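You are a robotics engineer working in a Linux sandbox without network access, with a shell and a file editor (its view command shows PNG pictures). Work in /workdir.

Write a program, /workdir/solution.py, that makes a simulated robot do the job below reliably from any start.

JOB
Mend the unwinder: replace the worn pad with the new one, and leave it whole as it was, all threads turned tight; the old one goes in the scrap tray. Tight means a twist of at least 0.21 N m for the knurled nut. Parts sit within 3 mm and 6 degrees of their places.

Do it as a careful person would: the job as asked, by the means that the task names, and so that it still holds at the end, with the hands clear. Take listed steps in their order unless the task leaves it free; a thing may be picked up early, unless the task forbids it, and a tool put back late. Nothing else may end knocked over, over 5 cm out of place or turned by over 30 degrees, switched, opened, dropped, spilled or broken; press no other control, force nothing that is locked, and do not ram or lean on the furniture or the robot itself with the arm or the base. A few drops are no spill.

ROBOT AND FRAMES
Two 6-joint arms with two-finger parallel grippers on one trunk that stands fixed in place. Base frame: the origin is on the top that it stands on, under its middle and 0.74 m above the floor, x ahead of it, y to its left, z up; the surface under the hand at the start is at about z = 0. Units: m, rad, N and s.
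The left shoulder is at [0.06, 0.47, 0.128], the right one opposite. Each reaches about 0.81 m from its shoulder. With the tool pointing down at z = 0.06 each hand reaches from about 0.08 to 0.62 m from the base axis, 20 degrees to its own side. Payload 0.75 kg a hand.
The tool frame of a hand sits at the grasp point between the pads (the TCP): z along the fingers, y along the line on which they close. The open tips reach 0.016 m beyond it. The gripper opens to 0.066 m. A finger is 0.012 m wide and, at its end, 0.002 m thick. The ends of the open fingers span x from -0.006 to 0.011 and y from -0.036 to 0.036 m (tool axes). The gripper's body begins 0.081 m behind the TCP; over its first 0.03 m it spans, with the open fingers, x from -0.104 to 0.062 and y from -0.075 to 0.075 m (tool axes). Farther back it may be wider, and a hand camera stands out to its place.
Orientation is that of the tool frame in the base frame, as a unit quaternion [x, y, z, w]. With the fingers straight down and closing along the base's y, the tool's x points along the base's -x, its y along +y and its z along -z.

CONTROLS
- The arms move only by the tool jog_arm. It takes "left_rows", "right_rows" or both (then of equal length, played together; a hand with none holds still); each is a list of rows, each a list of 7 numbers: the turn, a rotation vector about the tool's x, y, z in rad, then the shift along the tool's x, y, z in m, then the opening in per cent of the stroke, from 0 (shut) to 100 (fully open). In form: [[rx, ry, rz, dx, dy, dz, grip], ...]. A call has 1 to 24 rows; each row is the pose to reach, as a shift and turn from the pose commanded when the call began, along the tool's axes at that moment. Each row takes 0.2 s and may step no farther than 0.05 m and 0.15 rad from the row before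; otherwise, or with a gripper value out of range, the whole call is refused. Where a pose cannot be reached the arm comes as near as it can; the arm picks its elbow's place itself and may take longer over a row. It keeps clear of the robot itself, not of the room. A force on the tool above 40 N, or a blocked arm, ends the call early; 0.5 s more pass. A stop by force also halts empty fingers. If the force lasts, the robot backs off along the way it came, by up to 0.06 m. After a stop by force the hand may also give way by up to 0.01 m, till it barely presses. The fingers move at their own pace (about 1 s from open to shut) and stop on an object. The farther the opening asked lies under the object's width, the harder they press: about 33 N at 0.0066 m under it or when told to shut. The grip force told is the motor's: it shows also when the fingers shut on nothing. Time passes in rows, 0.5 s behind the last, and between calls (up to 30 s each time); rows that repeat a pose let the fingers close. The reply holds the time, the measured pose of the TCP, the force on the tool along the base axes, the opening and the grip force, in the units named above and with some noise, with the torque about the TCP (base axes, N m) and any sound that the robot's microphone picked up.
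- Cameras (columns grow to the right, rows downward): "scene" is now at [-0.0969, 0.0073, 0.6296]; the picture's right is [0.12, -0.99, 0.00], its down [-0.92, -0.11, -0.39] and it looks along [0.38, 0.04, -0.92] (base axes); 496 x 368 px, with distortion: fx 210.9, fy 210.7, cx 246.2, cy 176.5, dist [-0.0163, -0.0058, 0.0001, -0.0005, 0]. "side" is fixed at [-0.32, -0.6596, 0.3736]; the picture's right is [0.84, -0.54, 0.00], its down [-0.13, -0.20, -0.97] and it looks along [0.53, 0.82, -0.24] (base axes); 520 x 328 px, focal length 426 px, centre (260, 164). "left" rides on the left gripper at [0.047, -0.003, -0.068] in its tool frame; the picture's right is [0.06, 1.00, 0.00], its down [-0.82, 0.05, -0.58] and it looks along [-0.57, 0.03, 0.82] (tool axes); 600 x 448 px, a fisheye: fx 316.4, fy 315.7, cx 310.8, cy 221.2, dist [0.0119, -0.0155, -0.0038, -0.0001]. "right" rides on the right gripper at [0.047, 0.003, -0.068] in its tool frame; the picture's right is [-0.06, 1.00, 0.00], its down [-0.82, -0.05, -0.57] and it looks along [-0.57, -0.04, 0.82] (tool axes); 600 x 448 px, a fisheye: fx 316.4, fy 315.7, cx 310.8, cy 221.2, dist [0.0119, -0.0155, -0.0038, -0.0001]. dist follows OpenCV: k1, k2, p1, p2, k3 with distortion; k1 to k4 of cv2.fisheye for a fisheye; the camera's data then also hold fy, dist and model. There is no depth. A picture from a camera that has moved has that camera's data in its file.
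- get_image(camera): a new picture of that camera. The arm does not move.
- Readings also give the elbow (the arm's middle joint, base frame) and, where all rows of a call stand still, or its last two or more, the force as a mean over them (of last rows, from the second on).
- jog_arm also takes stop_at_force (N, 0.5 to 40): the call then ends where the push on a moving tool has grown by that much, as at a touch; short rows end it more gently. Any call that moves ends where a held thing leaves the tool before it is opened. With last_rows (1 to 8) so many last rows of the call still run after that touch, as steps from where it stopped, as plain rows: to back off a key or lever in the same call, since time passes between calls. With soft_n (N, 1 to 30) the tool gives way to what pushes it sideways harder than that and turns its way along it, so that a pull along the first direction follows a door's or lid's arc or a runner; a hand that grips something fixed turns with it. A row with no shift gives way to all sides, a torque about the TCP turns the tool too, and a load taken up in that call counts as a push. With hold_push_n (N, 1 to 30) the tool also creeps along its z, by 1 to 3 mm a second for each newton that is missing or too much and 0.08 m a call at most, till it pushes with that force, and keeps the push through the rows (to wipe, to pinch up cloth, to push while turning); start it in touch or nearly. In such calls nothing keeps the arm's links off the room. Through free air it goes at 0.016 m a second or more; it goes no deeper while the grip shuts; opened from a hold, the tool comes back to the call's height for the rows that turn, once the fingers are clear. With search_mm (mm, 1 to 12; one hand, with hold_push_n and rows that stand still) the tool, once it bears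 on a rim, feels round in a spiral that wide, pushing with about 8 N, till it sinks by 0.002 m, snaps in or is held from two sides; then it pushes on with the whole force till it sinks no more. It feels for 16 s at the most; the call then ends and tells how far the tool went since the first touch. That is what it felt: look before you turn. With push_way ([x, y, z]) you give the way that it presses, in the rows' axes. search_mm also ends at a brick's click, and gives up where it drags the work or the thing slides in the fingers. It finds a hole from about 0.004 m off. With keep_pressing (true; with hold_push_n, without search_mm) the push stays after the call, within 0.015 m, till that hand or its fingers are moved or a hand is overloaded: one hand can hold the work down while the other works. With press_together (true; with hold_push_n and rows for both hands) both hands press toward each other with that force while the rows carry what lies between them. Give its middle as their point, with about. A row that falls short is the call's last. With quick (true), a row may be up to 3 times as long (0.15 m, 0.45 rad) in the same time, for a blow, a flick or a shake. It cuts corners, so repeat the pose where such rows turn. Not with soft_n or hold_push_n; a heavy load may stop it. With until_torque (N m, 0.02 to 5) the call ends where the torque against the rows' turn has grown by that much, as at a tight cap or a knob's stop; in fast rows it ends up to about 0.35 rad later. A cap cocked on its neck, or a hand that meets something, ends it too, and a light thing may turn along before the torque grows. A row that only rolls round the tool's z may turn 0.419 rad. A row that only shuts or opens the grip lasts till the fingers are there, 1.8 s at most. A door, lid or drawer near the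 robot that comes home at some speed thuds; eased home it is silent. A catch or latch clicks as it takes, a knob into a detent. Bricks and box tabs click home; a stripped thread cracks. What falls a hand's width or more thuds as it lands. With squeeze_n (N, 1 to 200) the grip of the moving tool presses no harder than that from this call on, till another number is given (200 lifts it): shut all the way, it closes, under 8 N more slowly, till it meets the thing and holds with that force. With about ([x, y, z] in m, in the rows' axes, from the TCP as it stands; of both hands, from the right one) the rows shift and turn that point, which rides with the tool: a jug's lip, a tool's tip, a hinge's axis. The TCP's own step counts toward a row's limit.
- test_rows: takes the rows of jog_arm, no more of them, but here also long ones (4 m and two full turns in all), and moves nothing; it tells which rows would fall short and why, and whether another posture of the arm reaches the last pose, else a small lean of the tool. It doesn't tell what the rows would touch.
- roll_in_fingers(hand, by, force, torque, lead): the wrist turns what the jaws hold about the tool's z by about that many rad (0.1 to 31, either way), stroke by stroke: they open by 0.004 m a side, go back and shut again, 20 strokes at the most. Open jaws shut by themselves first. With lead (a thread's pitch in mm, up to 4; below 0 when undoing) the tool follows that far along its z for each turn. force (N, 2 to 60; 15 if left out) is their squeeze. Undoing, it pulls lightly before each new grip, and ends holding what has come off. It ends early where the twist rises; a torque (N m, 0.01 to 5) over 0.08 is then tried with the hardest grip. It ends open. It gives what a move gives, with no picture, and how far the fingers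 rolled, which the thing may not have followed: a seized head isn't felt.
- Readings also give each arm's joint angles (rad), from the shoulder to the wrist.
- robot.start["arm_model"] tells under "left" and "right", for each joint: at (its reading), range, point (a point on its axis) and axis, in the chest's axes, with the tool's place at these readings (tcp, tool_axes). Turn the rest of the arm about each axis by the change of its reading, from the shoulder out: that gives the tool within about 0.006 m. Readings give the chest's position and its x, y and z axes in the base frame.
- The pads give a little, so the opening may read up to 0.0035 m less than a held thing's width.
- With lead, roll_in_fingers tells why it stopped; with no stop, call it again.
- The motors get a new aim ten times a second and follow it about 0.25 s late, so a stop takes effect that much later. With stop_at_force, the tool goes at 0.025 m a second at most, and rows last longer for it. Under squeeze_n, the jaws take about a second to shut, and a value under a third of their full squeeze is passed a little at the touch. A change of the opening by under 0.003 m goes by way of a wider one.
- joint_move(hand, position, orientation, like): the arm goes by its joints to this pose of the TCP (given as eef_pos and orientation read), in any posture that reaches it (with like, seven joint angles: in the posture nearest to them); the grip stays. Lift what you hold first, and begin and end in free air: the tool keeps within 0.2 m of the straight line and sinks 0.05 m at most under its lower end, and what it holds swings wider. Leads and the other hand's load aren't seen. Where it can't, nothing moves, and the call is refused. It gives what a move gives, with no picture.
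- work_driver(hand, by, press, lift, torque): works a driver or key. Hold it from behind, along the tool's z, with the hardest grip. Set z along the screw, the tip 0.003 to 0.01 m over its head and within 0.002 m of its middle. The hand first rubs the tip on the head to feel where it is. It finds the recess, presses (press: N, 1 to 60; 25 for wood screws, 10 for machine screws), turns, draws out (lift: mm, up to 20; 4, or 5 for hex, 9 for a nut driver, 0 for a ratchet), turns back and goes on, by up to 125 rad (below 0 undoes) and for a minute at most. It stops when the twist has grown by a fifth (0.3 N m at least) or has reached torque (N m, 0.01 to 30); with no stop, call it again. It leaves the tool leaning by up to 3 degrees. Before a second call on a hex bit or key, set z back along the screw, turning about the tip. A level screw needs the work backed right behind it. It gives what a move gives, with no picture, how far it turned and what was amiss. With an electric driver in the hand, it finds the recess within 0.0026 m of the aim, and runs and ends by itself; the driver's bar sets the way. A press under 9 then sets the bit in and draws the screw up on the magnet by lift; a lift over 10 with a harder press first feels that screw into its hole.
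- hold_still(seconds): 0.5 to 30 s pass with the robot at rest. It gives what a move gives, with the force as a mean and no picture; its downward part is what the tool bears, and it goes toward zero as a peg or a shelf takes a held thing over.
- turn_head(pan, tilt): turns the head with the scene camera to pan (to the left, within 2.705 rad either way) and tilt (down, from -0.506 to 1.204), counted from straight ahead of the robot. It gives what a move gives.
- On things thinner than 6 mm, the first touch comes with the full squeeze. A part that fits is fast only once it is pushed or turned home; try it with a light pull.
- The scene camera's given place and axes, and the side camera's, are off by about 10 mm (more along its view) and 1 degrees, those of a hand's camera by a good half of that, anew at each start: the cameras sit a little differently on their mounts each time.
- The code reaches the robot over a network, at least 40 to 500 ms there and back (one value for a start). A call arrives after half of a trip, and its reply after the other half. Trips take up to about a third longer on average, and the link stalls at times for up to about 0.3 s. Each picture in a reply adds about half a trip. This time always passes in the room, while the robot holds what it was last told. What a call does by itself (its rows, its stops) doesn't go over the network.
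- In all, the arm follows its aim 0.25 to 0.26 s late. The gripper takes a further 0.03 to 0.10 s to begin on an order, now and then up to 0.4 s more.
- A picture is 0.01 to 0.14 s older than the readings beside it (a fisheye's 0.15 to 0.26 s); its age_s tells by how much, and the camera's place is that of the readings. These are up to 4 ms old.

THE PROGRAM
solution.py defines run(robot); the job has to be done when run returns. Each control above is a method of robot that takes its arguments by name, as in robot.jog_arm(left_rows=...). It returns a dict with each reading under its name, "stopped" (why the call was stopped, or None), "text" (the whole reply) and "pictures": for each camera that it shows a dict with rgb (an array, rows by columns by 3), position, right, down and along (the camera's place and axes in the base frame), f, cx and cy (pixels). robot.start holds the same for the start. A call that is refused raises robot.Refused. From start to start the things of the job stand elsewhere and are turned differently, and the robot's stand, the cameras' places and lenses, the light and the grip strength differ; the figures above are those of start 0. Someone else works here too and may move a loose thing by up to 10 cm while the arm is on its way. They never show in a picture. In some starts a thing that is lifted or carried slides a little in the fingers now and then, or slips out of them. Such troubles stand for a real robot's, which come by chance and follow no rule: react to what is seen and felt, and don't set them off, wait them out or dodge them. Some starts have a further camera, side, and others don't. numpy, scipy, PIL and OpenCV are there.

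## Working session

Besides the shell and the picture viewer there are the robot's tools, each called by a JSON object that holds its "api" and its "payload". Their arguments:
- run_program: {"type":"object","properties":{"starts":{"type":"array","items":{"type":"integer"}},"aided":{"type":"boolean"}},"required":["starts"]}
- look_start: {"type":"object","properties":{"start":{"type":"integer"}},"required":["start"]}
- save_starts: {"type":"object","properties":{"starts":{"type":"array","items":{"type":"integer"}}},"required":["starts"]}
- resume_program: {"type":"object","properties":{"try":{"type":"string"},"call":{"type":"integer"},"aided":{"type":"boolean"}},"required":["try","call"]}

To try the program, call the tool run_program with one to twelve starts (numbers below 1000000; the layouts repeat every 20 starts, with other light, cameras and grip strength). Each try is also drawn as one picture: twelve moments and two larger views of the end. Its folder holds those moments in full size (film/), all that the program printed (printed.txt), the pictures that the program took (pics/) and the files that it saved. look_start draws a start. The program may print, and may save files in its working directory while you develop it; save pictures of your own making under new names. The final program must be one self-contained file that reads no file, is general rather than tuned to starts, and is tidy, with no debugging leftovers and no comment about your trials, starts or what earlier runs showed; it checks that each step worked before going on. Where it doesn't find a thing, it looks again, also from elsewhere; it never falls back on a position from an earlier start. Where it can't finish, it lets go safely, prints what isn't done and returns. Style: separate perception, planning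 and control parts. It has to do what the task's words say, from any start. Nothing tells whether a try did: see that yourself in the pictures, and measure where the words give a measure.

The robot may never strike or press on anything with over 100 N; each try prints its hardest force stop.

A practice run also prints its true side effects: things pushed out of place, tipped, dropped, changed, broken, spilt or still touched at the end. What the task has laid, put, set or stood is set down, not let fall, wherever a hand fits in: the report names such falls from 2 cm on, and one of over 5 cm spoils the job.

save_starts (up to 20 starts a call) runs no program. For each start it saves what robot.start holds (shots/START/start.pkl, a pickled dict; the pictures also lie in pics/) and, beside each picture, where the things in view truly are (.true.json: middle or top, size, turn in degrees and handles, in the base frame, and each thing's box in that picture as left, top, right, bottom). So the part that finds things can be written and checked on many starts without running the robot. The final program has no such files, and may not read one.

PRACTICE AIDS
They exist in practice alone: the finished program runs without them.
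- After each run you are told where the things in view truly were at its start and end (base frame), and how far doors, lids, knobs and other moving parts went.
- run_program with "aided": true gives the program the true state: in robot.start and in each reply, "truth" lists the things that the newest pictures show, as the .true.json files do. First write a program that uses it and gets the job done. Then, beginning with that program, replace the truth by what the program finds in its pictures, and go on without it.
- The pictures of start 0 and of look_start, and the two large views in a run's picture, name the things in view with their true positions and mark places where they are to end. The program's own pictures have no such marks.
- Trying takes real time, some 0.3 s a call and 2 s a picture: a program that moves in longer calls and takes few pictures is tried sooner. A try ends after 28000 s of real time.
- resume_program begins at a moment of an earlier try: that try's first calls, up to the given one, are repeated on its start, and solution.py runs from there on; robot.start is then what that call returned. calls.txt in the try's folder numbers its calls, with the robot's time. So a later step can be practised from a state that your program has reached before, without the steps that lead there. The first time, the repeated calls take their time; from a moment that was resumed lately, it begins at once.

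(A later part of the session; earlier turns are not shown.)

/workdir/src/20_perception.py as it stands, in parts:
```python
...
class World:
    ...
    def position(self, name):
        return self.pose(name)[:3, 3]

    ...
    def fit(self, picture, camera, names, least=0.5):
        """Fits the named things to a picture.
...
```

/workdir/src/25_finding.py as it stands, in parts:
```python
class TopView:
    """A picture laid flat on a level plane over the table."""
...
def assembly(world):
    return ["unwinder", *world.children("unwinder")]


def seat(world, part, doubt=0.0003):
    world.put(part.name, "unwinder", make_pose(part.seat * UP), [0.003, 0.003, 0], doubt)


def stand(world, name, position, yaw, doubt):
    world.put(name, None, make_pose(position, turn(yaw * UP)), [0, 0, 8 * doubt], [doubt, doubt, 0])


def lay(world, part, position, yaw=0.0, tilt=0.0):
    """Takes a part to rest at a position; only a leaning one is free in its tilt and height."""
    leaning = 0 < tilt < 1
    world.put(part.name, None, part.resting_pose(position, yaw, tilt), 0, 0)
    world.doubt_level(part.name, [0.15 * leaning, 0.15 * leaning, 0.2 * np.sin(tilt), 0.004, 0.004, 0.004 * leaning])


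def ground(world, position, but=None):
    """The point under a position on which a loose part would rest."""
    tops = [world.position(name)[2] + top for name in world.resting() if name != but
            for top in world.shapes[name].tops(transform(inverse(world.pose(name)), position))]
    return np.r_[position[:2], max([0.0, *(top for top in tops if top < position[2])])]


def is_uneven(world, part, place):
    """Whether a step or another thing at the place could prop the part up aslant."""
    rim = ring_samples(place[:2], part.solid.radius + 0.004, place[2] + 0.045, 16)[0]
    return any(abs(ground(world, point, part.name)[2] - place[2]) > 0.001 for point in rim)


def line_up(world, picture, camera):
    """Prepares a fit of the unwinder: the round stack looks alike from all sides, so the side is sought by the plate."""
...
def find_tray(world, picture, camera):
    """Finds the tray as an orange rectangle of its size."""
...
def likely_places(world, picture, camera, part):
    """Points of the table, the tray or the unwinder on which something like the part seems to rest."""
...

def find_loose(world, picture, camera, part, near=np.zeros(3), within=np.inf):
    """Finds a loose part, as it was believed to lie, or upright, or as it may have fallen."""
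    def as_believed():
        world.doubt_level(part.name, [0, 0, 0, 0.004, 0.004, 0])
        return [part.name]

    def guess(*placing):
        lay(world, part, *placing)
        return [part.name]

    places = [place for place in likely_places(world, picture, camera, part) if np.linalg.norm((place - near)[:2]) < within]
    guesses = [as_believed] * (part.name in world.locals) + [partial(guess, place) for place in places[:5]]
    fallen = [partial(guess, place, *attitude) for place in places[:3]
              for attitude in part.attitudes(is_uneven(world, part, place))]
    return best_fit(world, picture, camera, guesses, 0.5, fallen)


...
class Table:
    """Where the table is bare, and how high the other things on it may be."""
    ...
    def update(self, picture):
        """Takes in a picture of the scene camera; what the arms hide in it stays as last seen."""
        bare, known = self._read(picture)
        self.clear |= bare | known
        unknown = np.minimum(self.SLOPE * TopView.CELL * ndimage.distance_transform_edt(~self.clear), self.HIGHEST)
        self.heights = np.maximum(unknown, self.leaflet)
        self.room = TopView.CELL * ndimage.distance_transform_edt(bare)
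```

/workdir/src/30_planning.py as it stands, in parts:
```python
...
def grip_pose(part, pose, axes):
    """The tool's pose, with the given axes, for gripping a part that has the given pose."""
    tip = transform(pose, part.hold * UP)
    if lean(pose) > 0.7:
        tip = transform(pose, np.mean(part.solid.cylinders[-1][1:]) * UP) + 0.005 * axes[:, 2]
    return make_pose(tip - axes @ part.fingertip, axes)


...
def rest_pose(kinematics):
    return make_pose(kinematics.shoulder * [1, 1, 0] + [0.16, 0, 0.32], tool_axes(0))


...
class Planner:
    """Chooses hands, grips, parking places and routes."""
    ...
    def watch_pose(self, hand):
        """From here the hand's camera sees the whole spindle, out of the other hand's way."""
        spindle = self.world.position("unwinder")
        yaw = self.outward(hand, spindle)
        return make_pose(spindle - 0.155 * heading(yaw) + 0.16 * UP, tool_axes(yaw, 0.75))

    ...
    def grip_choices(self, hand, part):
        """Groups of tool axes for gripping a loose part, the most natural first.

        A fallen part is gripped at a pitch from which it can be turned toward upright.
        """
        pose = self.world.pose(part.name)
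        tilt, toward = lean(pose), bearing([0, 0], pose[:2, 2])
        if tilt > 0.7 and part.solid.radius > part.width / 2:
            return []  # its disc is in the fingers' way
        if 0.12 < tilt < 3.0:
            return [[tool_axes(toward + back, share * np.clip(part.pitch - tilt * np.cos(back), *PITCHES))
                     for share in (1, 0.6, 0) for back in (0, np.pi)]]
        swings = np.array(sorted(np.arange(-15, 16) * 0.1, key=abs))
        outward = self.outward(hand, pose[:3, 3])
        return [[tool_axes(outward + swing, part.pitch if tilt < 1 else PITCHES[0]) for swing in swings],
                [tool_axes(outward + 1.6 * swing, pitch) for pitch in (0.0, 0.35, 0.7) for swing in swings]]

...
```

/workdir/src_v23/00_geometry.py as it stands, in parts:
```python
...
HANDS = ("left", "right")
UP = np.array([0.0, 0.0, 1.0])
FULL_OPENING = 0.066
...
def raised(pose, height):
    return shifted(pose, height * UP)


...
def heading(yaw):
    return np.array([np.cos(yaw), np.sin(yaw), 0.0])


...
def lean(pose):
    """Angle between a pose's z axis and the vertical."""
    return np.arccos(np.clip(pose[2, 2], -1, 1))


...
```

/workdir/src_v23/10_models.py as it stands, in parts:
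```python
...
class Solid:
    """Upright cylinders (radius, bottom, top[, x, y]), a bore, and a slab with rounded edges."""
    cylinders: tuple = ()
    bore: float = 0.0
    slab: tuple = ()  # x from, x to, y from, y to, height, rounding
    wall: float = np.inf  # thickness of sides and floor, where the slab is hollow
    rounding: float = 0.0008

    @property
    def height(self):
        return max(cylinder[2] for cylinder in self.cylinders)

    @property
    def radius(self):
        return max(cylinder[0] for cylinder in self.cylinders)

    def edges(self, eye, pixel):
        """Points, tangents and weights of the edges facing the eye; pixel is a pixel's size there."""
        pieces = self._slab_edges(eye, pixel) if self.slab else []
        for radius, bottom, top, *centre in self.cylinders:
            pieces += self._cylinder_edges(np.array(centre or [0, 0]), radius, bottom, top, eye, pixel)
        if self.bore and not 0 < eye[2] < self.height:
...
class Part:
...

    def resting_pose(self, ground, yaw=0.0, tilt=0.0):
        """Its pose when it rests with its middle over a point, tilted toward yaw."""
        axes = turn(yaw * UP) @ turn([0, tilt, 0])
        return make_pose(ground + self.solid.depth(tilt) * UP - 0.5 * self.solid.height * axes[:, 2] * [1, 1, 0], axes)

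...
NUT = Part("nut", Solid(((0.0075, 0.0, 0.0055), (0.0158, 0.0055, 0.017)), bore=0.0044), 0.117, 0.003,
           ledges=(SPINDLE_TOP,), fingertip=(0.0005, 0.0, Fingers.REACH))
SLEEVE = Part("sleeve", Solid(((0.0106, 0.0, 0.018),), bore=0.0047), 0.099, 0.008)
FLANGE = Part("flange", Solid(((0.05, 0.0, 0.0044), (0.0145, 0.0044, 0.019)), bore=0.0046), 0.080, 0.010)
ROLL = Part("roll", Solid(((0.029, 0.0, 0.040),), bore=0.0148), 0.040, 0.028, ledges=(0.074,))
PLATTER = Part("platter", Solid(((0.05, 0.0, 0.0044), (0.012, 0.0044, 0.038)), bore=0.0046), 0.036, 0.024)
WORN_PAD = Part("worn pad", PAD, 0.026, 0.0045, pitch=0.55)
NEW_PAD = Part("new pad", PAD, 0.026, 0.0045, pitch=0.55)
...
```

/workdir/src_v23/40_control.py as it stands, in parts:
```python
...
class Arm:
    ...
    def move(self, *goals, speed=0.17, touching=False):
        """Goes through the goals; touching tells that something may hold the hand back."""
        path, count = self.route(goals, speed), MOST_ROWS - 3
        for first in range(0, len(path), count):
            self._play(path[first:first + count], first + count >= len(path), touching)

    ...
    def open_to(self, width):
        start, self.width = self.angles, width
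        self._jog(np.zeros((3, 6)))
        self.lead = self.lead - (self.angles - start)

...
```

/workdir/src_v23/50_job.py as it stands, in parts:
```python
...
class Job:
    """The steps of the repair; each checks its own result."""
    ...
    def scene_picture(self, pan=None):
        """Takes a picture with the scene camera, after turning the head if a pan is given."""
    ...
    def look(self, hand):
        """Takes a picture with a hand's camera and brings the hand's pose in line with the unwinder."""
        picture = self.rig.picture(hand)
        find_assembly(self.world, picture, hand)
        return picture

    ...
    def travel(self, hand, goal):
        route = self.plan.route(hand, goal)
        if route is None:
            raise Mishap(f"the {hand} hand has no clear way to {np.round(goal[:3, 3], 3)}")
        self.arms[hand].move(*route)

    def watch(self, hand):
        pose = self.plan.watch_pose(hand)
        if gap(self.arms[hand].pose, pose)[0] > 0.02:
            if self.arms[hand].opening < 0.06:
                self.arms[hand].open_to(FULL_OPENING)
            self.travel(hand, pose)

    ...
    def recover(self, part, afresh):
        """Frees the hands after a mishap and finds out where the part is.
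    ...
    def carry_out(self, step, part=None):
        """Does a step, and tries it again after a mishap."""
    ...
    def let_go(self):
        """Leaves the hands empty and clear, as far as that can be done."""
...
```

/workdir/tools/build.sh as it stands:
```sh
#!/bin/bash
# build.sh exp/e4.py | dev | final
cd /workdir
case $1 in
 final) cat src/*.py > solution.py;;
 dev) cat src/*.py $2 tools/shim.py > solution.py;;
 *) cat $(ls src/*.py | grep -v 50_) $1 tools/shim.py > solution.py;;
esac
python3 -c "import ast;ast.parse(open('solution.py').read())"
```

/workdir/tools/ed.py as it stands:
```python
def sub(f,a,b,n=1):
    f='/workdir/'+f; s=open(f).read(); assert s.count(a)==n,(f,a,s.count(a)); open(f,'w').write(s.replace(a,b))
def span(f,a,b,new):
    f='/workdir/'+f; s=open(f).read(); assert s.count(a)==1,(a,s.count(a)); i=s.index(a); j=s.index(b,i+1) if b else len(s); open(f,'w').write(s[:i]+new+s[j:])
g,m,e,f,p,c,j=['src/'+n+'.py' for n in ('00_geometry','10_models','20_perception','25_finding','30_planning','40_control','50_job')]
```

View /workdir/runs/034_start115/film.png

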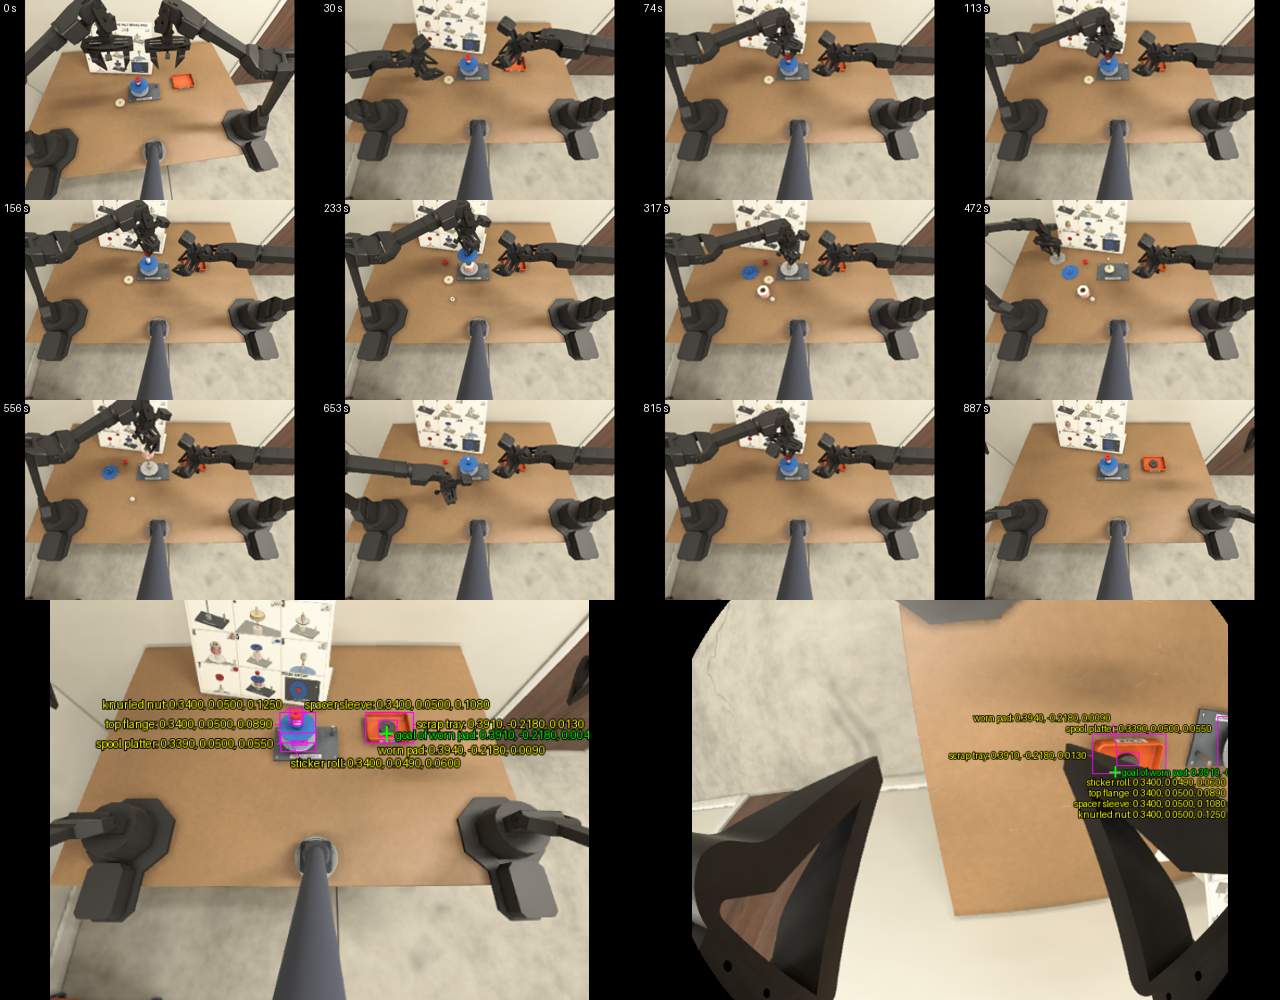

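View /workdir/runs/034_start118/film.png

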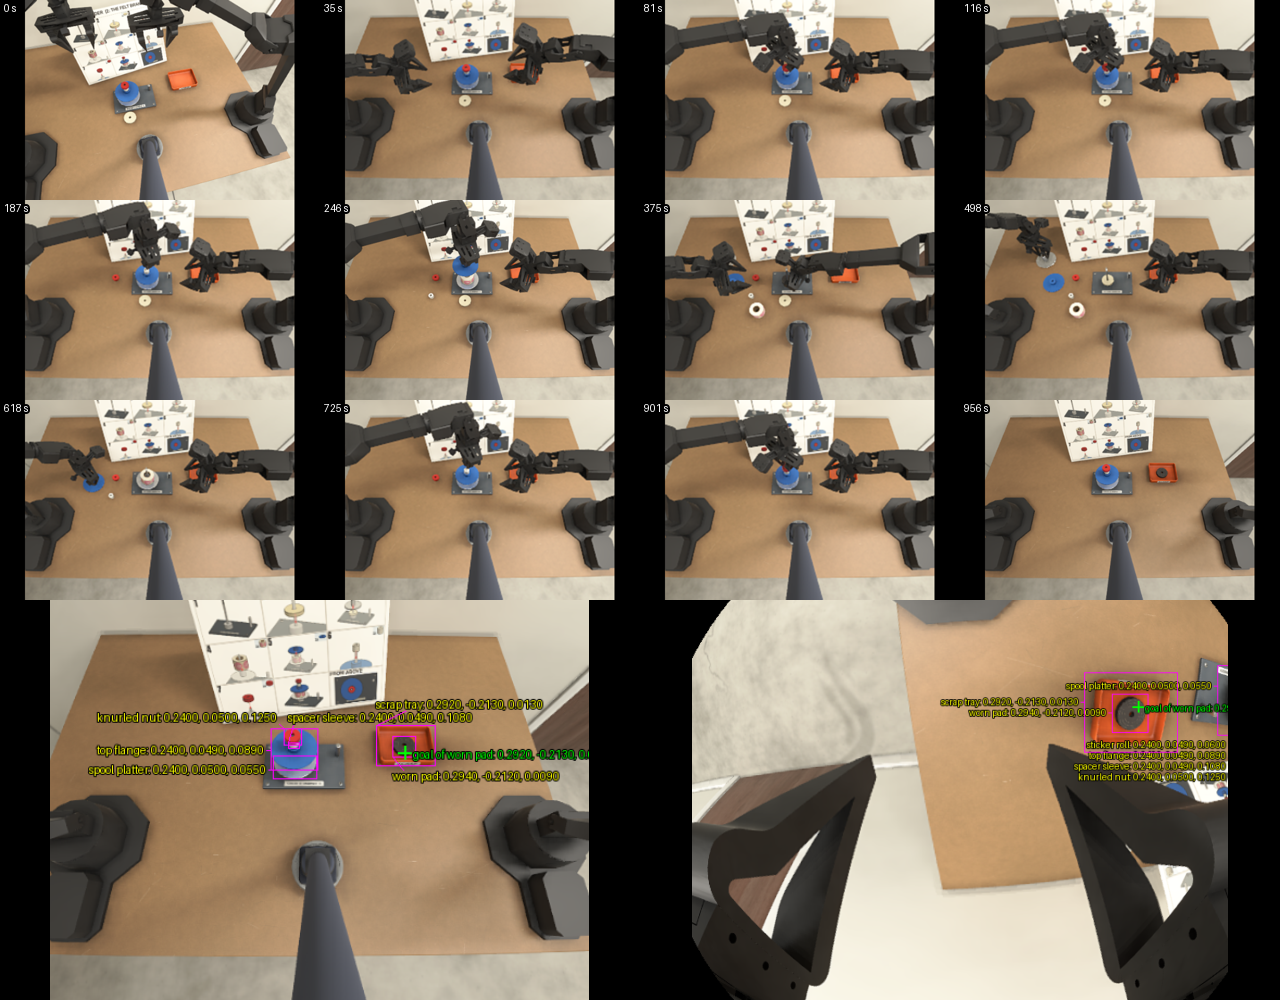

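```bash
cd /workdir; ls runs/034_start115 runs/034_start115/film; ls runs/034_start115/pics | wc -l; grep -n -i -E "thud|crack|click|sound|left the tool" runs/034_start1*/calls.txt | cut -c1-260 | head -20; head -c 900 runs/034_start115/calls.txt
```

```text
runs/034_start115:
calls.txt
film
film.png
pics
printed.txt
solution.py

runs/034_start115/film:
00_0s.png
01_30s.png
02_74s.png
03_113s.png
04_156s.png
05_233s.png
06_317s.png
07_472s.png
08_556s.png
09_653s.png
10_815s.png
11_887s.png
352
1 3.4 s jog_arm
2 5.2 s jog_arm
3 5.2 s get_image
4 7.5 s jog_arm
5 7.5 s get_image
6 11.2 s jog_arm
7 13.0 s jog_arm
8 13.1 s get_image
9 15.1 s jog_arm
10 15.2 s get_image
11 16.4 s turn_head
12 16.5 s get_image
13 23.1 s jog_arm
14 23.1 s get_image
15 25.6 s jog_arm
16 25.7 s get_image
17 30.5 s jog_arm
18 30.6 s get_image
19 33.2 s jog_arm
20 33.3 s get_image
21 34.5 s get_image
22 36.2 s jog_arm
23 39.4 s jog_arm
24 39.5 s get_image
25 41.2 s jog_arm
26 41.3 s get_image
27 42.9 s jog_arm
28 44.8 s jog_arm
29 44.9 s get_image
30 46.5 s jog_arm
31 48.6 s jog_arm
32 50.0 s jog_arm
33 51.4 s jog_arm
34 53.0 s jog_arm
35 56.5 s jog_arm
36 57.9 s jog_arm
37 58.0 s get_image
38 61.7 s jog_arm
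39 63.3 s jog_arm
40 66.9 s jog_arm
41 68.3 s jog_arm
42 68.4 s get_image
43 72.1 s jog_arm
44 73.5 s jog_arm
45 74.9 s jog_arm
46 76.3 s jog_arm
47 79.9 s jog_arm
48 81.2 s jog_arm
49 81.3 s get_imag
```

{"api": "run_program", "payload": {"starts": [120,121,122,123,124,125,126,127,128,129], "aided": false}}

```text
start 120: the program ran to its end; ended at 738 s after 425 calls; force stops 0; side effects: none; picture: runs/035_start120/film.png
truly, at the start (base frame, m): new pad middle [0.171, 0.25, 0.005], turned 139.0 degrees; spool platter middle [0.14, 0.05, 0.055], turned -90.0 degrees; sticker roll middle [0.14, 0.05, 0.06], turned -90.0 degrees; top flange middle [0.14, 0.05, 0.089], turned -90.0 degrees; spacer sleeve middle [0.14, 0.05, 0.108], turned -90.0 degrees; knurled nut middle [0.14, 0.05, 0.125], turned -90.0 degrees; pad tray top [0.19, -0.22, 0.004], turned -90.0 degrees; unwinder leaflet middle [0.403, 0.018, 0.133], turned -86.0 degrees; scrap tray middle [0.19, -0.22, 0.013], turned -90.0 degrees
truly, at the end (base frame, m): new pad middle [0.14, 0.05, 0.031], turned 175.0 degrees; spool platter middle [0.14, 0.05, 0.055], turned -81.0 degrees; sticker roll middle [0.14, 0.05, 0.06], turned -94.0 degrees; top flange middle [0.197, 0.059, 0.047], turned -79.0 degrees; spacer sleeve middle [0.275, 0.356, 0.009], turned -36.0 degrees; knurled nut middle [0.048, 0.197, 0.009], turned 42.0 degrees; worn pad middle [0.19, -0.219, 0.009], turned -171.0 degrees; pad tray top [0.191, -0.222, 0.004], turned -90.0 degrees; scrap tray middle [0.191, -0.222, 0.013], turned -90.0 degrees
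Trying again: the left hand was stopped (stopped in row 15 (left hand): the held thing left the tool; the commanded pose is now the measured one).
Trying again: the left hand was stopped (stopped in row 7 (left hand): the held thing left the tool; the commanded pose is now the measured one).
Trying again: the left hand was stopped (stopped in row 8 (left hand): the held thing left the tool; the commanded pose is now the measured one).
Trying again: the flange has left the fingers.
Stopped: the flange was not found. Not done: put on the flange; put on the sleeve; put on the nut; check the scrap tray and take the hands away.

start 121: the program ran to its end; ended at 1127 s after 517 calls; force stops 0; side effects: none; picture: runs/035_start121/film.png
truly, at the start (base frame, m): new pad middle [0.131, 0.257, 0.005], turned 63.0 degrees; spool platter middle [0.14, 0.05, 0.055], turned -90.0 degrees; sticker roll middle [0.14, 0.05, 0.06], turned -90.0 degrees; top flange middle [0.14, 0.05, 0.089], turned -90.0 degrees; spacer sleeve middle [0.14, 0.05, 0.108], turned -90.0 degrees; knurled nut middle [0.14, 0.05, 0.125], turned -90.0 degrees; pad tray top [0.19, -0.22, 0.004], turned -90.0 degrees; unwinder leaflet middle [0.396, 0.11, 0.133], turned -101.0 degrees; scrap tray middle [0.19, -0.22, 0.013], turned -90.0 degrees
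truly, at the end (base frame, m): new pad middle [0.14, 0.049, 0.031], turned 117.0 degrees; spool platter middle [0.14, 0.05, 0.055], turned -88.0 degrees; sticker roll middle [0.14, 0.049, 0.06], turned -92.0 degrees; top flange middle [0.14, 0.05, 0.089], turned -95.0 degrees; spacer sleeve middle [0.14, 0.049, 0.108], turned -90.0 degrees; knurled nut middle [0.14, 0.05, 0.125], turned 22.0 degrees; worn pad middle [0.188, -0.217, 0.009], turned -169.0 degrees; pad tray top [0.19, -0.219, 0.004], turned -90.0 degrees; scrap tray middle [0.19, -0.219, 0.013], turned -90.0 degrees
The nut is tight, at about 0.37 N m.
The unwinder is mended, and the worn pad is in the scrap tray.

start 122: the program ran to its end; ended at 879 s after 520 calls; force stops 0; side effects: none; picture: runs/035_start122/film.png
truly, at the start (base frame, m): new pad middle [0.202, 0.152, 0.005], turned -43.0 degrees; spool platter middle [0.24, 0.05, 0.055], turned -90.0 degrees; sticker roll middle [0.24, 0.05, 0.06], turned -90.0 degrees; top flange middle [0.24, 0.05, 0.089], turned -90.0 degrees; spacer sleeve middle [0.24, 0.05, 0.108], turned -90.0 degrees; knurled nut middle [0.24, 0.05, 0.125], turned -90.0 degrees; pad tray top [0.29, -0.22, 0.004], turned -90.0 degrees; unwinder leaflet middle [0.541, 0.121, 0.133], turned -96.0 degrees; scrap tray middle [0.29, -0.22, 0.013], turned -90.0 degrees
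truly, at the end (base frame, m): new pad middle [0.24, 0.049, 0.031], turned -38.0 degrees; spool platter middle [0.24, 0.05, 0.055], turned -102.0 degrees; sticker roll middle [0.24, 0.05, 0.06], turned -90.0 degrees; top flange middle [0.24, 0.049, 0.089], turned -95.0 degrees; spacer sleeve middle [0.24, 0.05, 0.108], turned -102.0 degrees; knurled nut middle [0.24, 0.05, 0.125], turned 86.0 degrees; worn pad middle [0.291, -0.219, 0.009], turned -162.0 degrees; pad tray top [0.29, -0.22, 0.004], turned -90.0 degrees; scrap tray middle [0.29, -0.22, 0.013], turned -90.0 degrees
The nut is tight, at about 0.39 N m.
The unwinder is mended, and the worn pad is in the scrap tray.

start 123: the program ran to its end; ended at 932 s after 578 calls; force stops 0; side effects: none; picture: runs/035_start123/film.png
truly, at the start (base frame, m): new pad middle [0.069, 0.153, 0.005], turned -99.0 degrees; spool platter middle [0.14, -0.05, 0.055], turned -90.0 degrees; sticker roll middle [0.14, -0.05, 0.06], turned -90.0 degrees; top flange middle [0.14, -0.05, 0.089], turned -90.0 degrees; spacer sleeve middle [0.14, -0.05, 0.108], turned -90.0 degrees; knurled nut middle [0.14, -0.05, 0.125], turned -90.0 degrees; pad tray top [0.19, -0.32, 0.004], turned -90.0 degrees; scrap tray middle [0.19, -0.32, 0.013], turned -90.0 degrees
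truly, at the end (base frame, m): new pad middle [0.14, -0.05, 0.031], turned -80.0 degrees; spool platter middle [0.14, -0.05, 0.055], turned -96.0 degrees; sticker roll middle [0.14, -0.049, 0.06], turned -85.0 degrees; top flange middle [0.14, -0.05, 0.089], turned -90.0 degrees; spacer sleeve middle [0.14, -0.049, 0.108], turned -103.0 degrees; knurled nut middle [0.14, -0.05, 0.125], turned 32.0 degrees; worn pad middle [0.201, -0.326, 0.009], turned 157.0 degrees; pad tray top [0.191, -0.319, 0.004], turned -90.0 degrees; scrap tray middle [0.191, -0.319, 0.013], turned -90.0 degrees
Trying again: the right hand was stopped (stopped in row 13 (right hand): the held thing left the tool; the commanded pose is now the measured one).
Trying again: the right hand was stopped (stopped in row 21 (right hand): the held thing left the tool; the commanded pose is now the measured one).
Trying again: the right hand was stopped (stopped in row 7 (right hand): the held thing left the tool; the commanded pose is now the measured one).
Trying again: the right hand was stopped (stopped in row 7 (right hand): the held thing left the tool; the commanded pose is now the measured one).
The nut is tight, at about 0.40 N m.
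The unwinder is mended, and the worn pad is in the scrap tray.

start 124: the program ran to its end; ended at 915 s after 515 calls; force stops 0; side effects: none; picture: runs/035_start124/film.png
truly, at the start (base frame, m): new pad middle [0.464, 0.012, 0.005], turned -64.0 degrees; spool platter middle [0.34, 0.05, 0.055], turned -90.0 degrees; sticker roll middle [0.34, 0.05, 0.06], turned -90.0 degrees; top flange middle [0.34, 0.05, 0.089], turned -90.0 degrees; spacer sleeve middle [0.34, 0.05, 0.108], turned -90.0 degrees; knurled nut middle [0.34, 0.05, 0.125], turned -90.0 degrees; pad tray top [0.39, -0.22, 0.004], turned -90.0 degrees; scrap tray middle [0.39, -0.22, 0.013], turned -90.0 degrees; unwinder leaflet middle [0.636, 0.125, 0.133], turned -94.0 degrees
truly, at the end (base frame, m): new pad middle [0.341, 0.05, 0.031], turned -54.0 degrees; spool platter middle [0.34, 0.05, 0.055], turned -91.0 degrees; sticker roll middle [0.341, 0.05, 0.06], turned -89.0 degrees; top flange middle [0.34, 0.05, 0.089], turned -92.0 degrees; spacer sleeve middle [0.34, 0.05, 0.108], turned -91.0 degrees; knurled nut middle [0.34, 0.05, 0.125], turned 13.0 degrees; worn pad middle [0.391, -0.219, 0.009], turned -152.0 degrees; pad tray top [0.39, -0.219, 0.004], turned -90.0 degrees; scrap tray middle [0.39, -0.219, 0.013], turned -90.0 degrees
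Trying again: the roll is no longer under the hand.
The nut is tight, at about 0.36 N m.
The unwinder is mended, and the worn pad is in the scrap tray.

start 125: the program ran to its end; ended at 878 s after 498 calls; force stops 0; side effects: none; picture: runs/035_start125/film.png
truly, at the start (base frame, m): new pad middle [0.13, 0.196, 0.005], turned -162.0 degrees; spool platter middle [0.24, 0.05, 0.055], turned -90.0 degrees; sticker roll middle [0.24, 0.05, 0.06], turned -90.0 degrees; top flange middle [0.24, 0.05, 0.089], turned -90.0 degrees; spacer sleeve middle [0.24, 0.05, 0.108], turned -90.0 degrees; knurled nut middle [0.24, 0.05, 0.125], turned -90.0 degrees; pad tray top [0.29, -0.22, 0.004], turned -90.0 degrees; unwinder leaflet middle [0.469, 0.193, 0.133], turned -72.0 degrees; scrap tray middle [0.29, -0.22, 0.013], turned -90.0 degrees
truly, at the end (base frame, m): new pad middle [0.24, 0.049, 0.031], turned -142.0 degrees; spool platter middle [0.241, 0.05, 0.055], turned -90.0 degrees; sticker roll middle [0.24, 0.05, 0.06], turned -87.0 degrees; top flange middle [0.241, 0.05, 0.089], turned -89.0 degrees; spacer sleeve middle [0.24, 0.05, 0.108], turned -90.0 degrees; knurled nut middle [0.24, 0.05, 0.125], turned 29.0 degrees; worn pad middle [0.291, -0.218, 0.009], turned -163.0 degrees; pad tray top [0.291, -0.219, 0.004], turned -90.0 degrees; scrap tray middle [0.291, -0.219, 0.013], turned -90.0 degrees; unwinder leaflet middle [0.469, 0.193, 0.133], turned -72.0 degrees
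The nut is tight, at about 0.38 N m.
The unwinder is mended, and the worn pad is in the scrap tray.

start 126: the program ran to its end; ended at 882 s after 494 calls; force stops 0; side effects: none; picture: runs/035_start126/film.png
truly, at the start (base frame, m): new pad middle [0.142, 0.178, 0.005], turned -79.0 degrees; spool platter middle [0.34, 0.05, 0.055], turned -90.0 degrees; sticker roll middle [0.34, 0.05, 0.06], turned -90.0 degrees; top flange middle [0.34, 0.05, 0.089], turned -90.0 degrees; spacer sleeve middle [0.34, 0.05, 0.108], turned -90.0 degrees; knurled nut middle [0.34, 0.05, 0.125], turned -90.0 degrees; pad tray top [0.39, -0.22, 0.004], turned -90.0 degrees; scrap tray middle [0.39, -0.22, 0.013], turned -90.0 degrees; unwinder leaflet middle [0.619, 0.112, 0.133], turned -94.0 degrees
truly, at the end (base frame, m): new pad middle [0.34, 0.05, 0.031], turned -40.0 degrees; spool platter middle [0.341, 0.05, 0.055], turned -90.0 degrees; sticker roll middle [0.341, 0.05, 0.06], turned -90.0 degrees; top flange middle [0.34, 0.051, 0.089], turned -91.0 degrees; spacer sleeve middle [0.34, 0.05, 0.108], turned -91.0 degrees; knurled nut middle [0.34, 0.05, 0.125], turned 32.0 degrees; worn pad middle [0.39, -0.218, 0.009], turned -152.0 degrees; pad tray top [0.39, -0.22, 0.004], turned -90.0 degrees; scrap tray middle [0.39, -0.22, 0.013], turned -90.0 degrees
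The nut is tight, at about 0.39 N m.
The unwinder is mended, and the worn pad is in the scrap tray.

start 127: the program ran to its end; ended at 978 s after 511 calls; force stops 0; side effects: none; picture: runs/035_start127/film.png
truly, at the start (base frame, m): new pad middle [0.133, 0.128, 0.005], turned -119.0 degrees; spool platter middle [0.14, 0.0, 0.055], turned -90.0 degrees; sticker roll middle [0.14, 0.0, 0.06], turned -90.0 degrees; top flange middle [0.14, 0.0, 0.089], turned -90.0 degrees; spacer sleeve middle [0.14, 0.0, 0.108], turned -90.0 degrees; knurled nut middle [0.14, 0.0, 0.125], turned -90.0 degrees; pad tray top [0.19, -0.27, 0.004], turned -90.0 degrees; unwinder leaflet middle [0.397, 0.17, 0.133], turned -105.0 degrees; scrap tray middle [0.19, -0.27, 0.013], turned -90.0 degrees
truly, at the end (base frame, m): new pad middle [0.14, -0.001, 0.031], turned -110.0 degrees; spool platter middle [0.14, 0.0, 0.055], turned -82.0 degrees; sticker roll middle [0.14, -0.001, 0.06], turned -93.0 degrees; top flange middle [0.14, 0.0, 0.089], turned -84.0 degrees; spacer sleeve middle [0.14, -0.001, 0.108], turned -89.0 degrees; knurled nut middle [0.14, 0.0, 0.125], turned 20.0 degrees; worn pad middle [0.19, -0.269, 0.009], turned -170.0 degrees; pad tray top [0.19, -0.27, 0.004], turned -90.0 degrees; scrap tray middle [0.19, -0.27, 0.013], turned -90.0 degrees; unwinder leaflet middle [0.397, 0.17, 0.133], turned -105.0 degrees
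The nut is tight, at about 0.43 N m.
The unwinder is mended, and the worn pad is in the scrap tray.

start 128: the program ran to its end; ended at 1020 s after 514 calls; force stops 0; side effects: none; picture: runs/035_start128/film.png
truly, at the start (base frame, m): new pad middle [0.081, 0.166, 0.005], turned -27.0 degrees; spool platter middle [0.14, -0.05, 0.055], turned -90.0 degrees; sticker roll middle [0.14, -0.05, 0.06], turned -90.0 degrees; top flange middle [0.14, -0.05, 0.089], turned -90.0 degrees; spacer sleeve middle [0.14, -0.05, 0.108], turned -90.0 degrees; knurled nut middle [0.14, -0.05, 0.125], turned -90.0 degrees; pad tray top [0.19, -0.32, 0.004], turned -90.0 degrees; scrap tray middle [0.19, -0.32, 0.013], turned -90.0 degrees; unwinder leaflet middle [0.361, -0.005, 0.133], turned -86.0 degrees
truly, at the end (base frame, m): new pad middle [0.141, -0.05, 0.031], turned -25.0 degrees; spool platter middle [0.14, -0.05, 0.055], turned -91.0 degrees; sticker roll middle [0.141, -0.049, 0.06], turned -88.0 degrees; top flange middle [0.14, -0.049, 0.089], turned -91.0 degrees; spacer sleeve middle [0.14, -0.05, 0.108], turned -91.0 degrees; knurled nut middle [0.14, -0.05, 0.125], turned 31.0 degrees; worn pad middle [0.2, -0.328, 0.009], turned 160.0 degrees; pad tray top [0.19, -0.32, 0.004], turned -90.0 degrees; scrap tray middle [0.19, -0.32, 0.013], turned -90.0 degrees
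The nut is tight, at about 0.45 N m.
The unwinder is mended, and the worn pad is in the scrap tray.

start 129: the program ran to its end; ended at 908 s after 536 calls; force stops 0; side effects: none; picture: runs/035_start129/film.png
truly, at the start (base frame, m): new pad middle [0.14, 0.209, 0.005], turned 131.0 degrees; spool platter middle [0.24, 0.05, 0.055], turned -90.0 degrees; sticker roll middle [0.24, 0.05, 0.06], turned -90.0 degrees; top flange middle [0.24, 0.05, 0.089], turned -90.0 degrees; spacer sleeve middle [0.24, 0.05, 0.108], turned -90.0 degrees; knurled nut middle [0.24, 0.05, 0.125], turned -90.0 degrees; pad tray top [0.29, -0.22, 0.004], turned -90.0 degrees; unwinder leaflet middle [0.5, 0.05, 0.133], turned -83.0 degrees; scrap tray middle [0.29, -0.22, 0.013], turned -90.0 degrees
truly, at the end (base frame, m): new pad middle [0.24, 0.05, 0.031], turned 149.0 degrees; spool platter middle [0.24, 0.05, 0.055], turned -103.0 degrees; sticker roll middle [0.241, 0.049, 0.06], turned -83.0 degrees; top flange middle [0.24, 0.049, 0.089], turned -90.0 degrees; spacer sleeve middle [0.24, 0.049, 0.108], turned -108.0 degrees; knurled nut middle [0.24, 0.05, 0.125], turned 32.0 degrees; worn pad middle [0.292, -0.22, 0.009], turned -161.0 degrees; pad tray top [0.29, -0.22, 0.004], turned -90.0 degrees; scrap tray middle [0.29, -0.22, 0.013], turned -90.0 degrees
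Trying again: the left hand was stopped (stopped in row 7 (left hand): the held thing left the tool; the commanded pose is now the measured one).
The nut is tight, at about 0.37 N m.
The unwinder is mended, and the worn pad is in the scrap tray.
```

```bash
cd /workdir && cat src/*.py | cmp - solution.py && echo clean && cp solution.py /workdir/final_v23.txt && ls runs/035_start120/pics | grep png | tail -45 | tr '\n' ' '; tail -90 runs/035_start120/calls.txt | tr '\n' ';'
```

```text
clean
347_left.png 351_left.png 354_left.png 355_right.png 358_left.png 359_right.png 364_left.png 365_right.png 367_left.png 368_right.png 372_left.png 373_right.png 377_right.png 380_left.png 382_left.png 385_left.png 388_left.png 393_left.png 396_left.png 398_left.png 401_left.png 405_left.png 407_left.png 408_right.png 414_left.png 415_right.png 420_left.png 421_right.png 423_left.png 424_right.png 429_right.png 432_left.png 434_left.png 437_left.png 442_left.png 447_left.png 448_right.png 452_left.png 454_left.png 457_left.png 460_scene.png 462_left.png 464_left.png 466_left.png 469_scene.png 336 577.0 s jog_arm;337 580.3 s jog_arm;338 580.4 s get_image;339 582.8 s jog_arm;340 582.9 s get_image;341 584.4 s jog_arm;342 586.4 s jog_arm;343 586.5 s get_image;344 588.6 s jog_arm;345 590.6 s jog_arm;346 590.7 s get_image;347 592.9 s jog_arm;348 594.3 s jog_arm;349 596.5 s jog_arm;350 596.6 s get_image;351 598.2 s jog_arm;352 600.7 s jog_arm;353 600.8 s get_image;354 603.1 s jog_arm;355 603.2 s get_image;356 604.8 s jog_arm;357 606.8 s jog_arm;358 606.9 s get_image;359 608.4 s jog_arm;360 610.4 s jog_arm;361 612.5 s jog_arm;362 612.5 s get_image;363 616.3 s jog_arm;364 616.4 s get_image;365 616.7 s get_image;366 618.8 s jog_arm;367 620.2 s jog_arm;368 622.8 s jog_arm;369 624.2 s jog_arm;370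 625.6 s jog_arm;371 625.7 s get_image;372 626.0 s get_image;373 627.8 s jog_arm;374 629.2 s jog_arm;375 631.0 s jog_arm;376 631.1 s get_image;377 631.4 s get_image;378 641.6 s jog_arm;379 641.7 s get_image;380 642.0 s get_image;381 643.8 s jog_arm;382 645.4 s jog_arm;383 646.8 s jog_arm;384 649.4 s jog_arm;385 649.5 s get_image;386 651.3 s jog_arm;387 656.0 s jog_arm;388 656.0 s get_image;389 658.5 s jog_arm;390 658.6 s get_image;391 660.2 s jog_arm;392 662.0 s jog_arm;393 662.1 s get_image;394 663.6 s jog_arm;395 665.2 s jog_arm;396 667.3 s jog_arm;397 667.4 s get_image;398 675.5 s jog_arm;399 677.1 s jog_arm;400 678.5 s jog_arm;401 681.7 s jog_arm;402 681.8 s get_image;403 682.5 s get_image;404 688.0 s jog_arm;405 689.5 s jog_arm;406 692.5 s jog_arm;407 692.6 s get_image;408 695.9 s jog_arm;409 696.0 s get_image;410 700.7 s jog_arm;411 700.8 s get_image;412 708.5 s jog_arm;413 710.9 s jog_arm;414 711.0 s get_image;415 716.5 s jog_arm;416 716.6 s get_image;417 720.0 s jog_arm;418 720.0 s get_image;419 724.8 s jog_arm;420 724.8 s get_image;421 733.2 s jog_arm;422 735.6 s jog_arm;423 735.7 s get_image;424 737.2 s jog_arm;425 738.4 s jog_arm;
```

View /workdir/runs/035_start120/film.png

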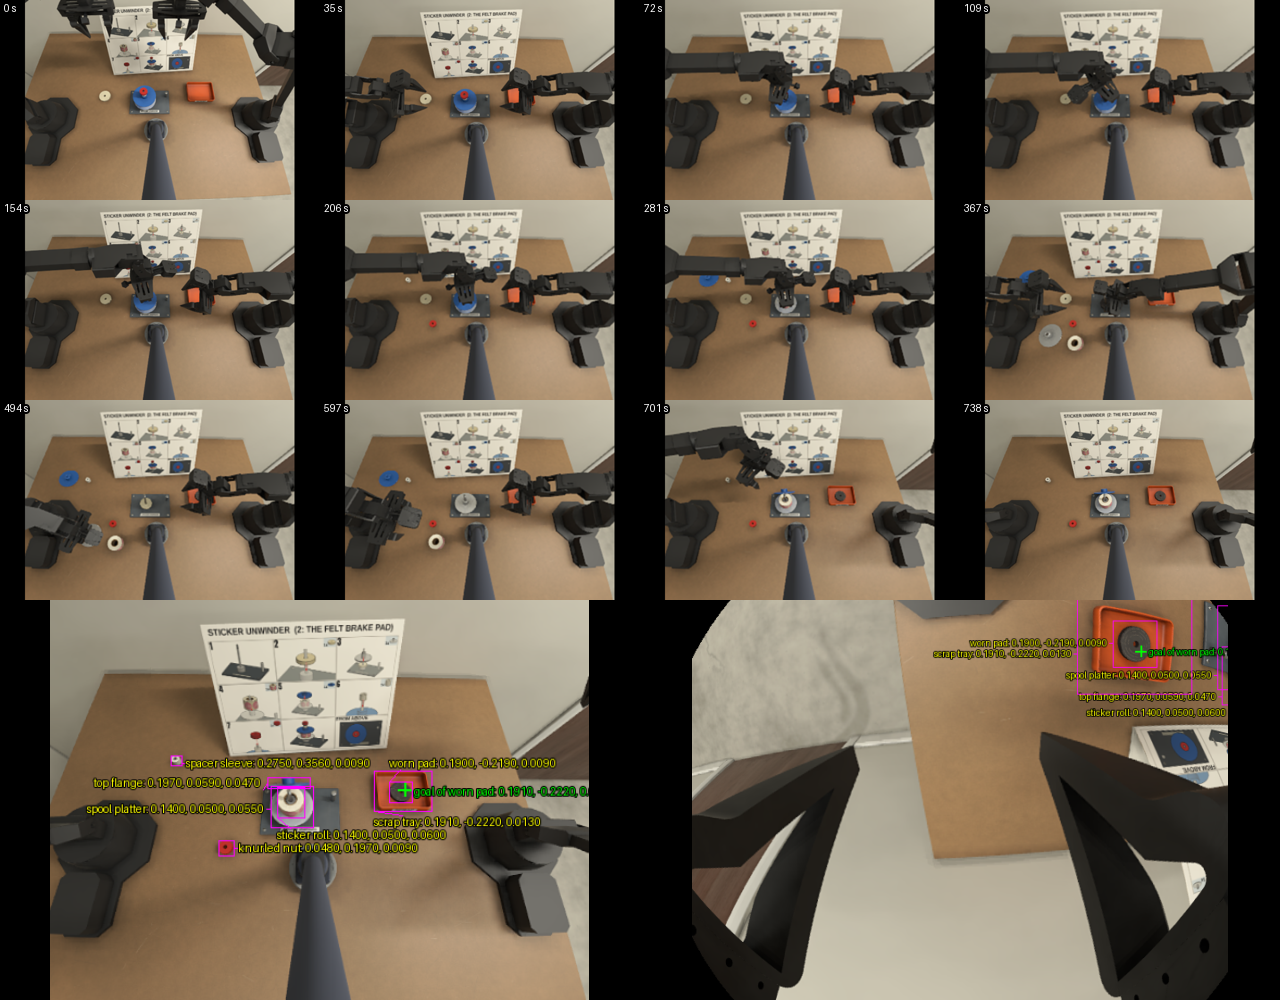

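```bash
cd /workdir && python3 - <<'E'
import cv2,numpy as np
d='runs/035_start120/pics/'
ims=[]
for n in '432_left 434_left 437_left 442_left 447_left 448_right 452_left 454_left 457_left'.split():
    im=cv2.resize(cv2.imread(d+n+'.png'),(480,358),interpolation=cv2.INTER_AREA); cv2.putText(im,n,(4,14),0,0.5,(0,255,255),1); ims.append(im)
cv2.imwrite('view/a.png',np.vstack([np.hstack(ims[i:i+3]) for i in (0,3,6)]))
E
```

```text
(no output)
```

View /workdir/view/a.png

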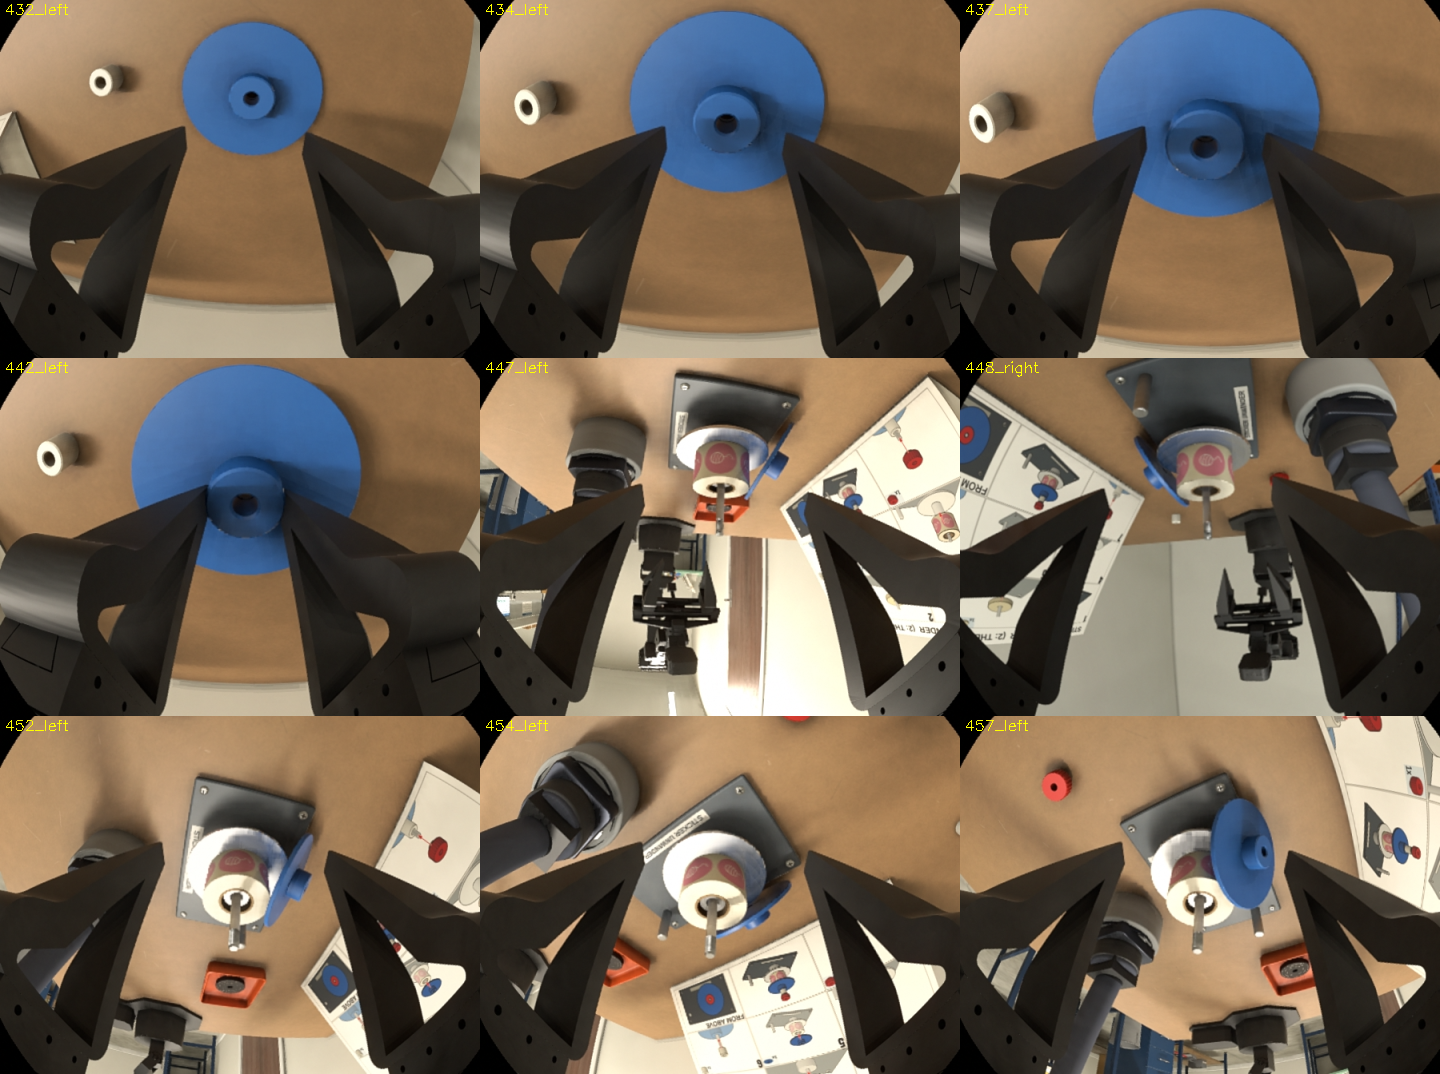

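```bash
cd /workdir && python3 - <<'E'
import sys; sys.path.insert(0,'tools')
from ed import *
sub(m,'''    def resting_pose(self''','''    @property
    def has_disc(self):
        """Whether it is gripped by a hub that stands on a wider disc."""
        return self.solid.radius > self.width / 2

    def resting_pose(self''')
sub(f,'''def find_loose(world''','''def placings_on_edge(world, part):
    """Places, yaws and tilts in which a part's disc may stand on its edge, leaning on the stack."""
    spindle, placings = world.position("unwinder"), []
    for yaw in np.arange(24 * part.has_disc) * np.pi / 12:
        foot = ground(world, spindle + 1.55 * part.solid.radius * heading(yaw) + 0.02 * UP, part.name)
        placings.append((foot - 0.4 * part.solid.radius * heading(yaw), yaw, 0.99))
    return placings


def find_loose(world''')
sub(f,'''    places = [place for place in likely_places(world, picture, camera, part) if np.linalg.norm((place - near)[:2]) < within]
''','''    def is_near(place):
        return np.linalg.norm((place - near)[:2]) < within

    places = list(filter(is_near, likely_places(world, picture, camera, part)))
''')
sub(f,'''is_uneven(world, part, place))]
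''','''is_uneven(world, part, place))]
    fallen += [partial(guess, *placing) for placing in placings_on_edge(world, part) if is_near(placing[0])]
''')
sub(p,'''    if lean(pose) > 0.7:
''','''    if lean(pose) > 0.7 and not part.has_disc:
''')
sub(p,'''        if tilt > 0.7 and part.solid.radius > part.width / 2:
''','''        if tilt > 1.2 and part.has_disc:
''')
E
cat > exp/res1.py <<'E'

# ---- practice only: go on from a half-built stack with the flange lost
def run(robot):
    job = Job(robot); world = job.world
    for hand, arm in job.arms.items():
        arm.move(raised(arm.pose, 0.1), rest_pose(arm.kinematics))
        for width in (0.02, FULL_OPENING):
            arm.open_to(width); world.fit(job.rig.picture(hand), hand, [hand])
    picture = job.scene_picture(0.0)
    stand(world, 'unwinder', (0.14, 0.05, 0), 0.0, 0.002)
    for part in (NEW_PAD, PLATTER, ROLL): seat(world, part)
    print('scene', world.fit(picture, 'scene', assembly(world), 0.3), find_tray(world, picture, 'scene'))
    for part, near in ((SLEEVE, (0.275, 0.356, 0)), (NUT, (0.048, 0.197, 0)), (WORN_PAD, (0.19, -0.219, 0))):
        if not find_loose(world, picture, 'scene', part, np.array(near), 0.03): print('laid', part.name); lay(world, part, np.array(near, float))
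    table = Table(world, picture); job.plan = Planner(world, table)
    table.clear |= np.linalg.norm(TopView.PLACES - [0.18, 0.05], axis=2) < 0.09; table.update(picture)
    for hand in HANDS:
        job.travel(hand, raised(job.plan.watch_pose(hand), 0.06))
        pic = job.rig.picture(hand); print(hand, world.fit(pic, hand, line_up(world, pic, hand), 0.5))
        job.watch(hand); job.look(hand)
    world.last_seen['flange'] = world.position('unwinder') + 0.15 * UP
    try:
        job.recover(FLANGE, False)
        job.carry_out(job.put_on, FLANGE)
        print('flange is on')
    except Exception as failure:
        job.let_go(); print('Stopped', failure)
E
tools/build.sh dev exp/res1.py
```

```text
(no output)
```

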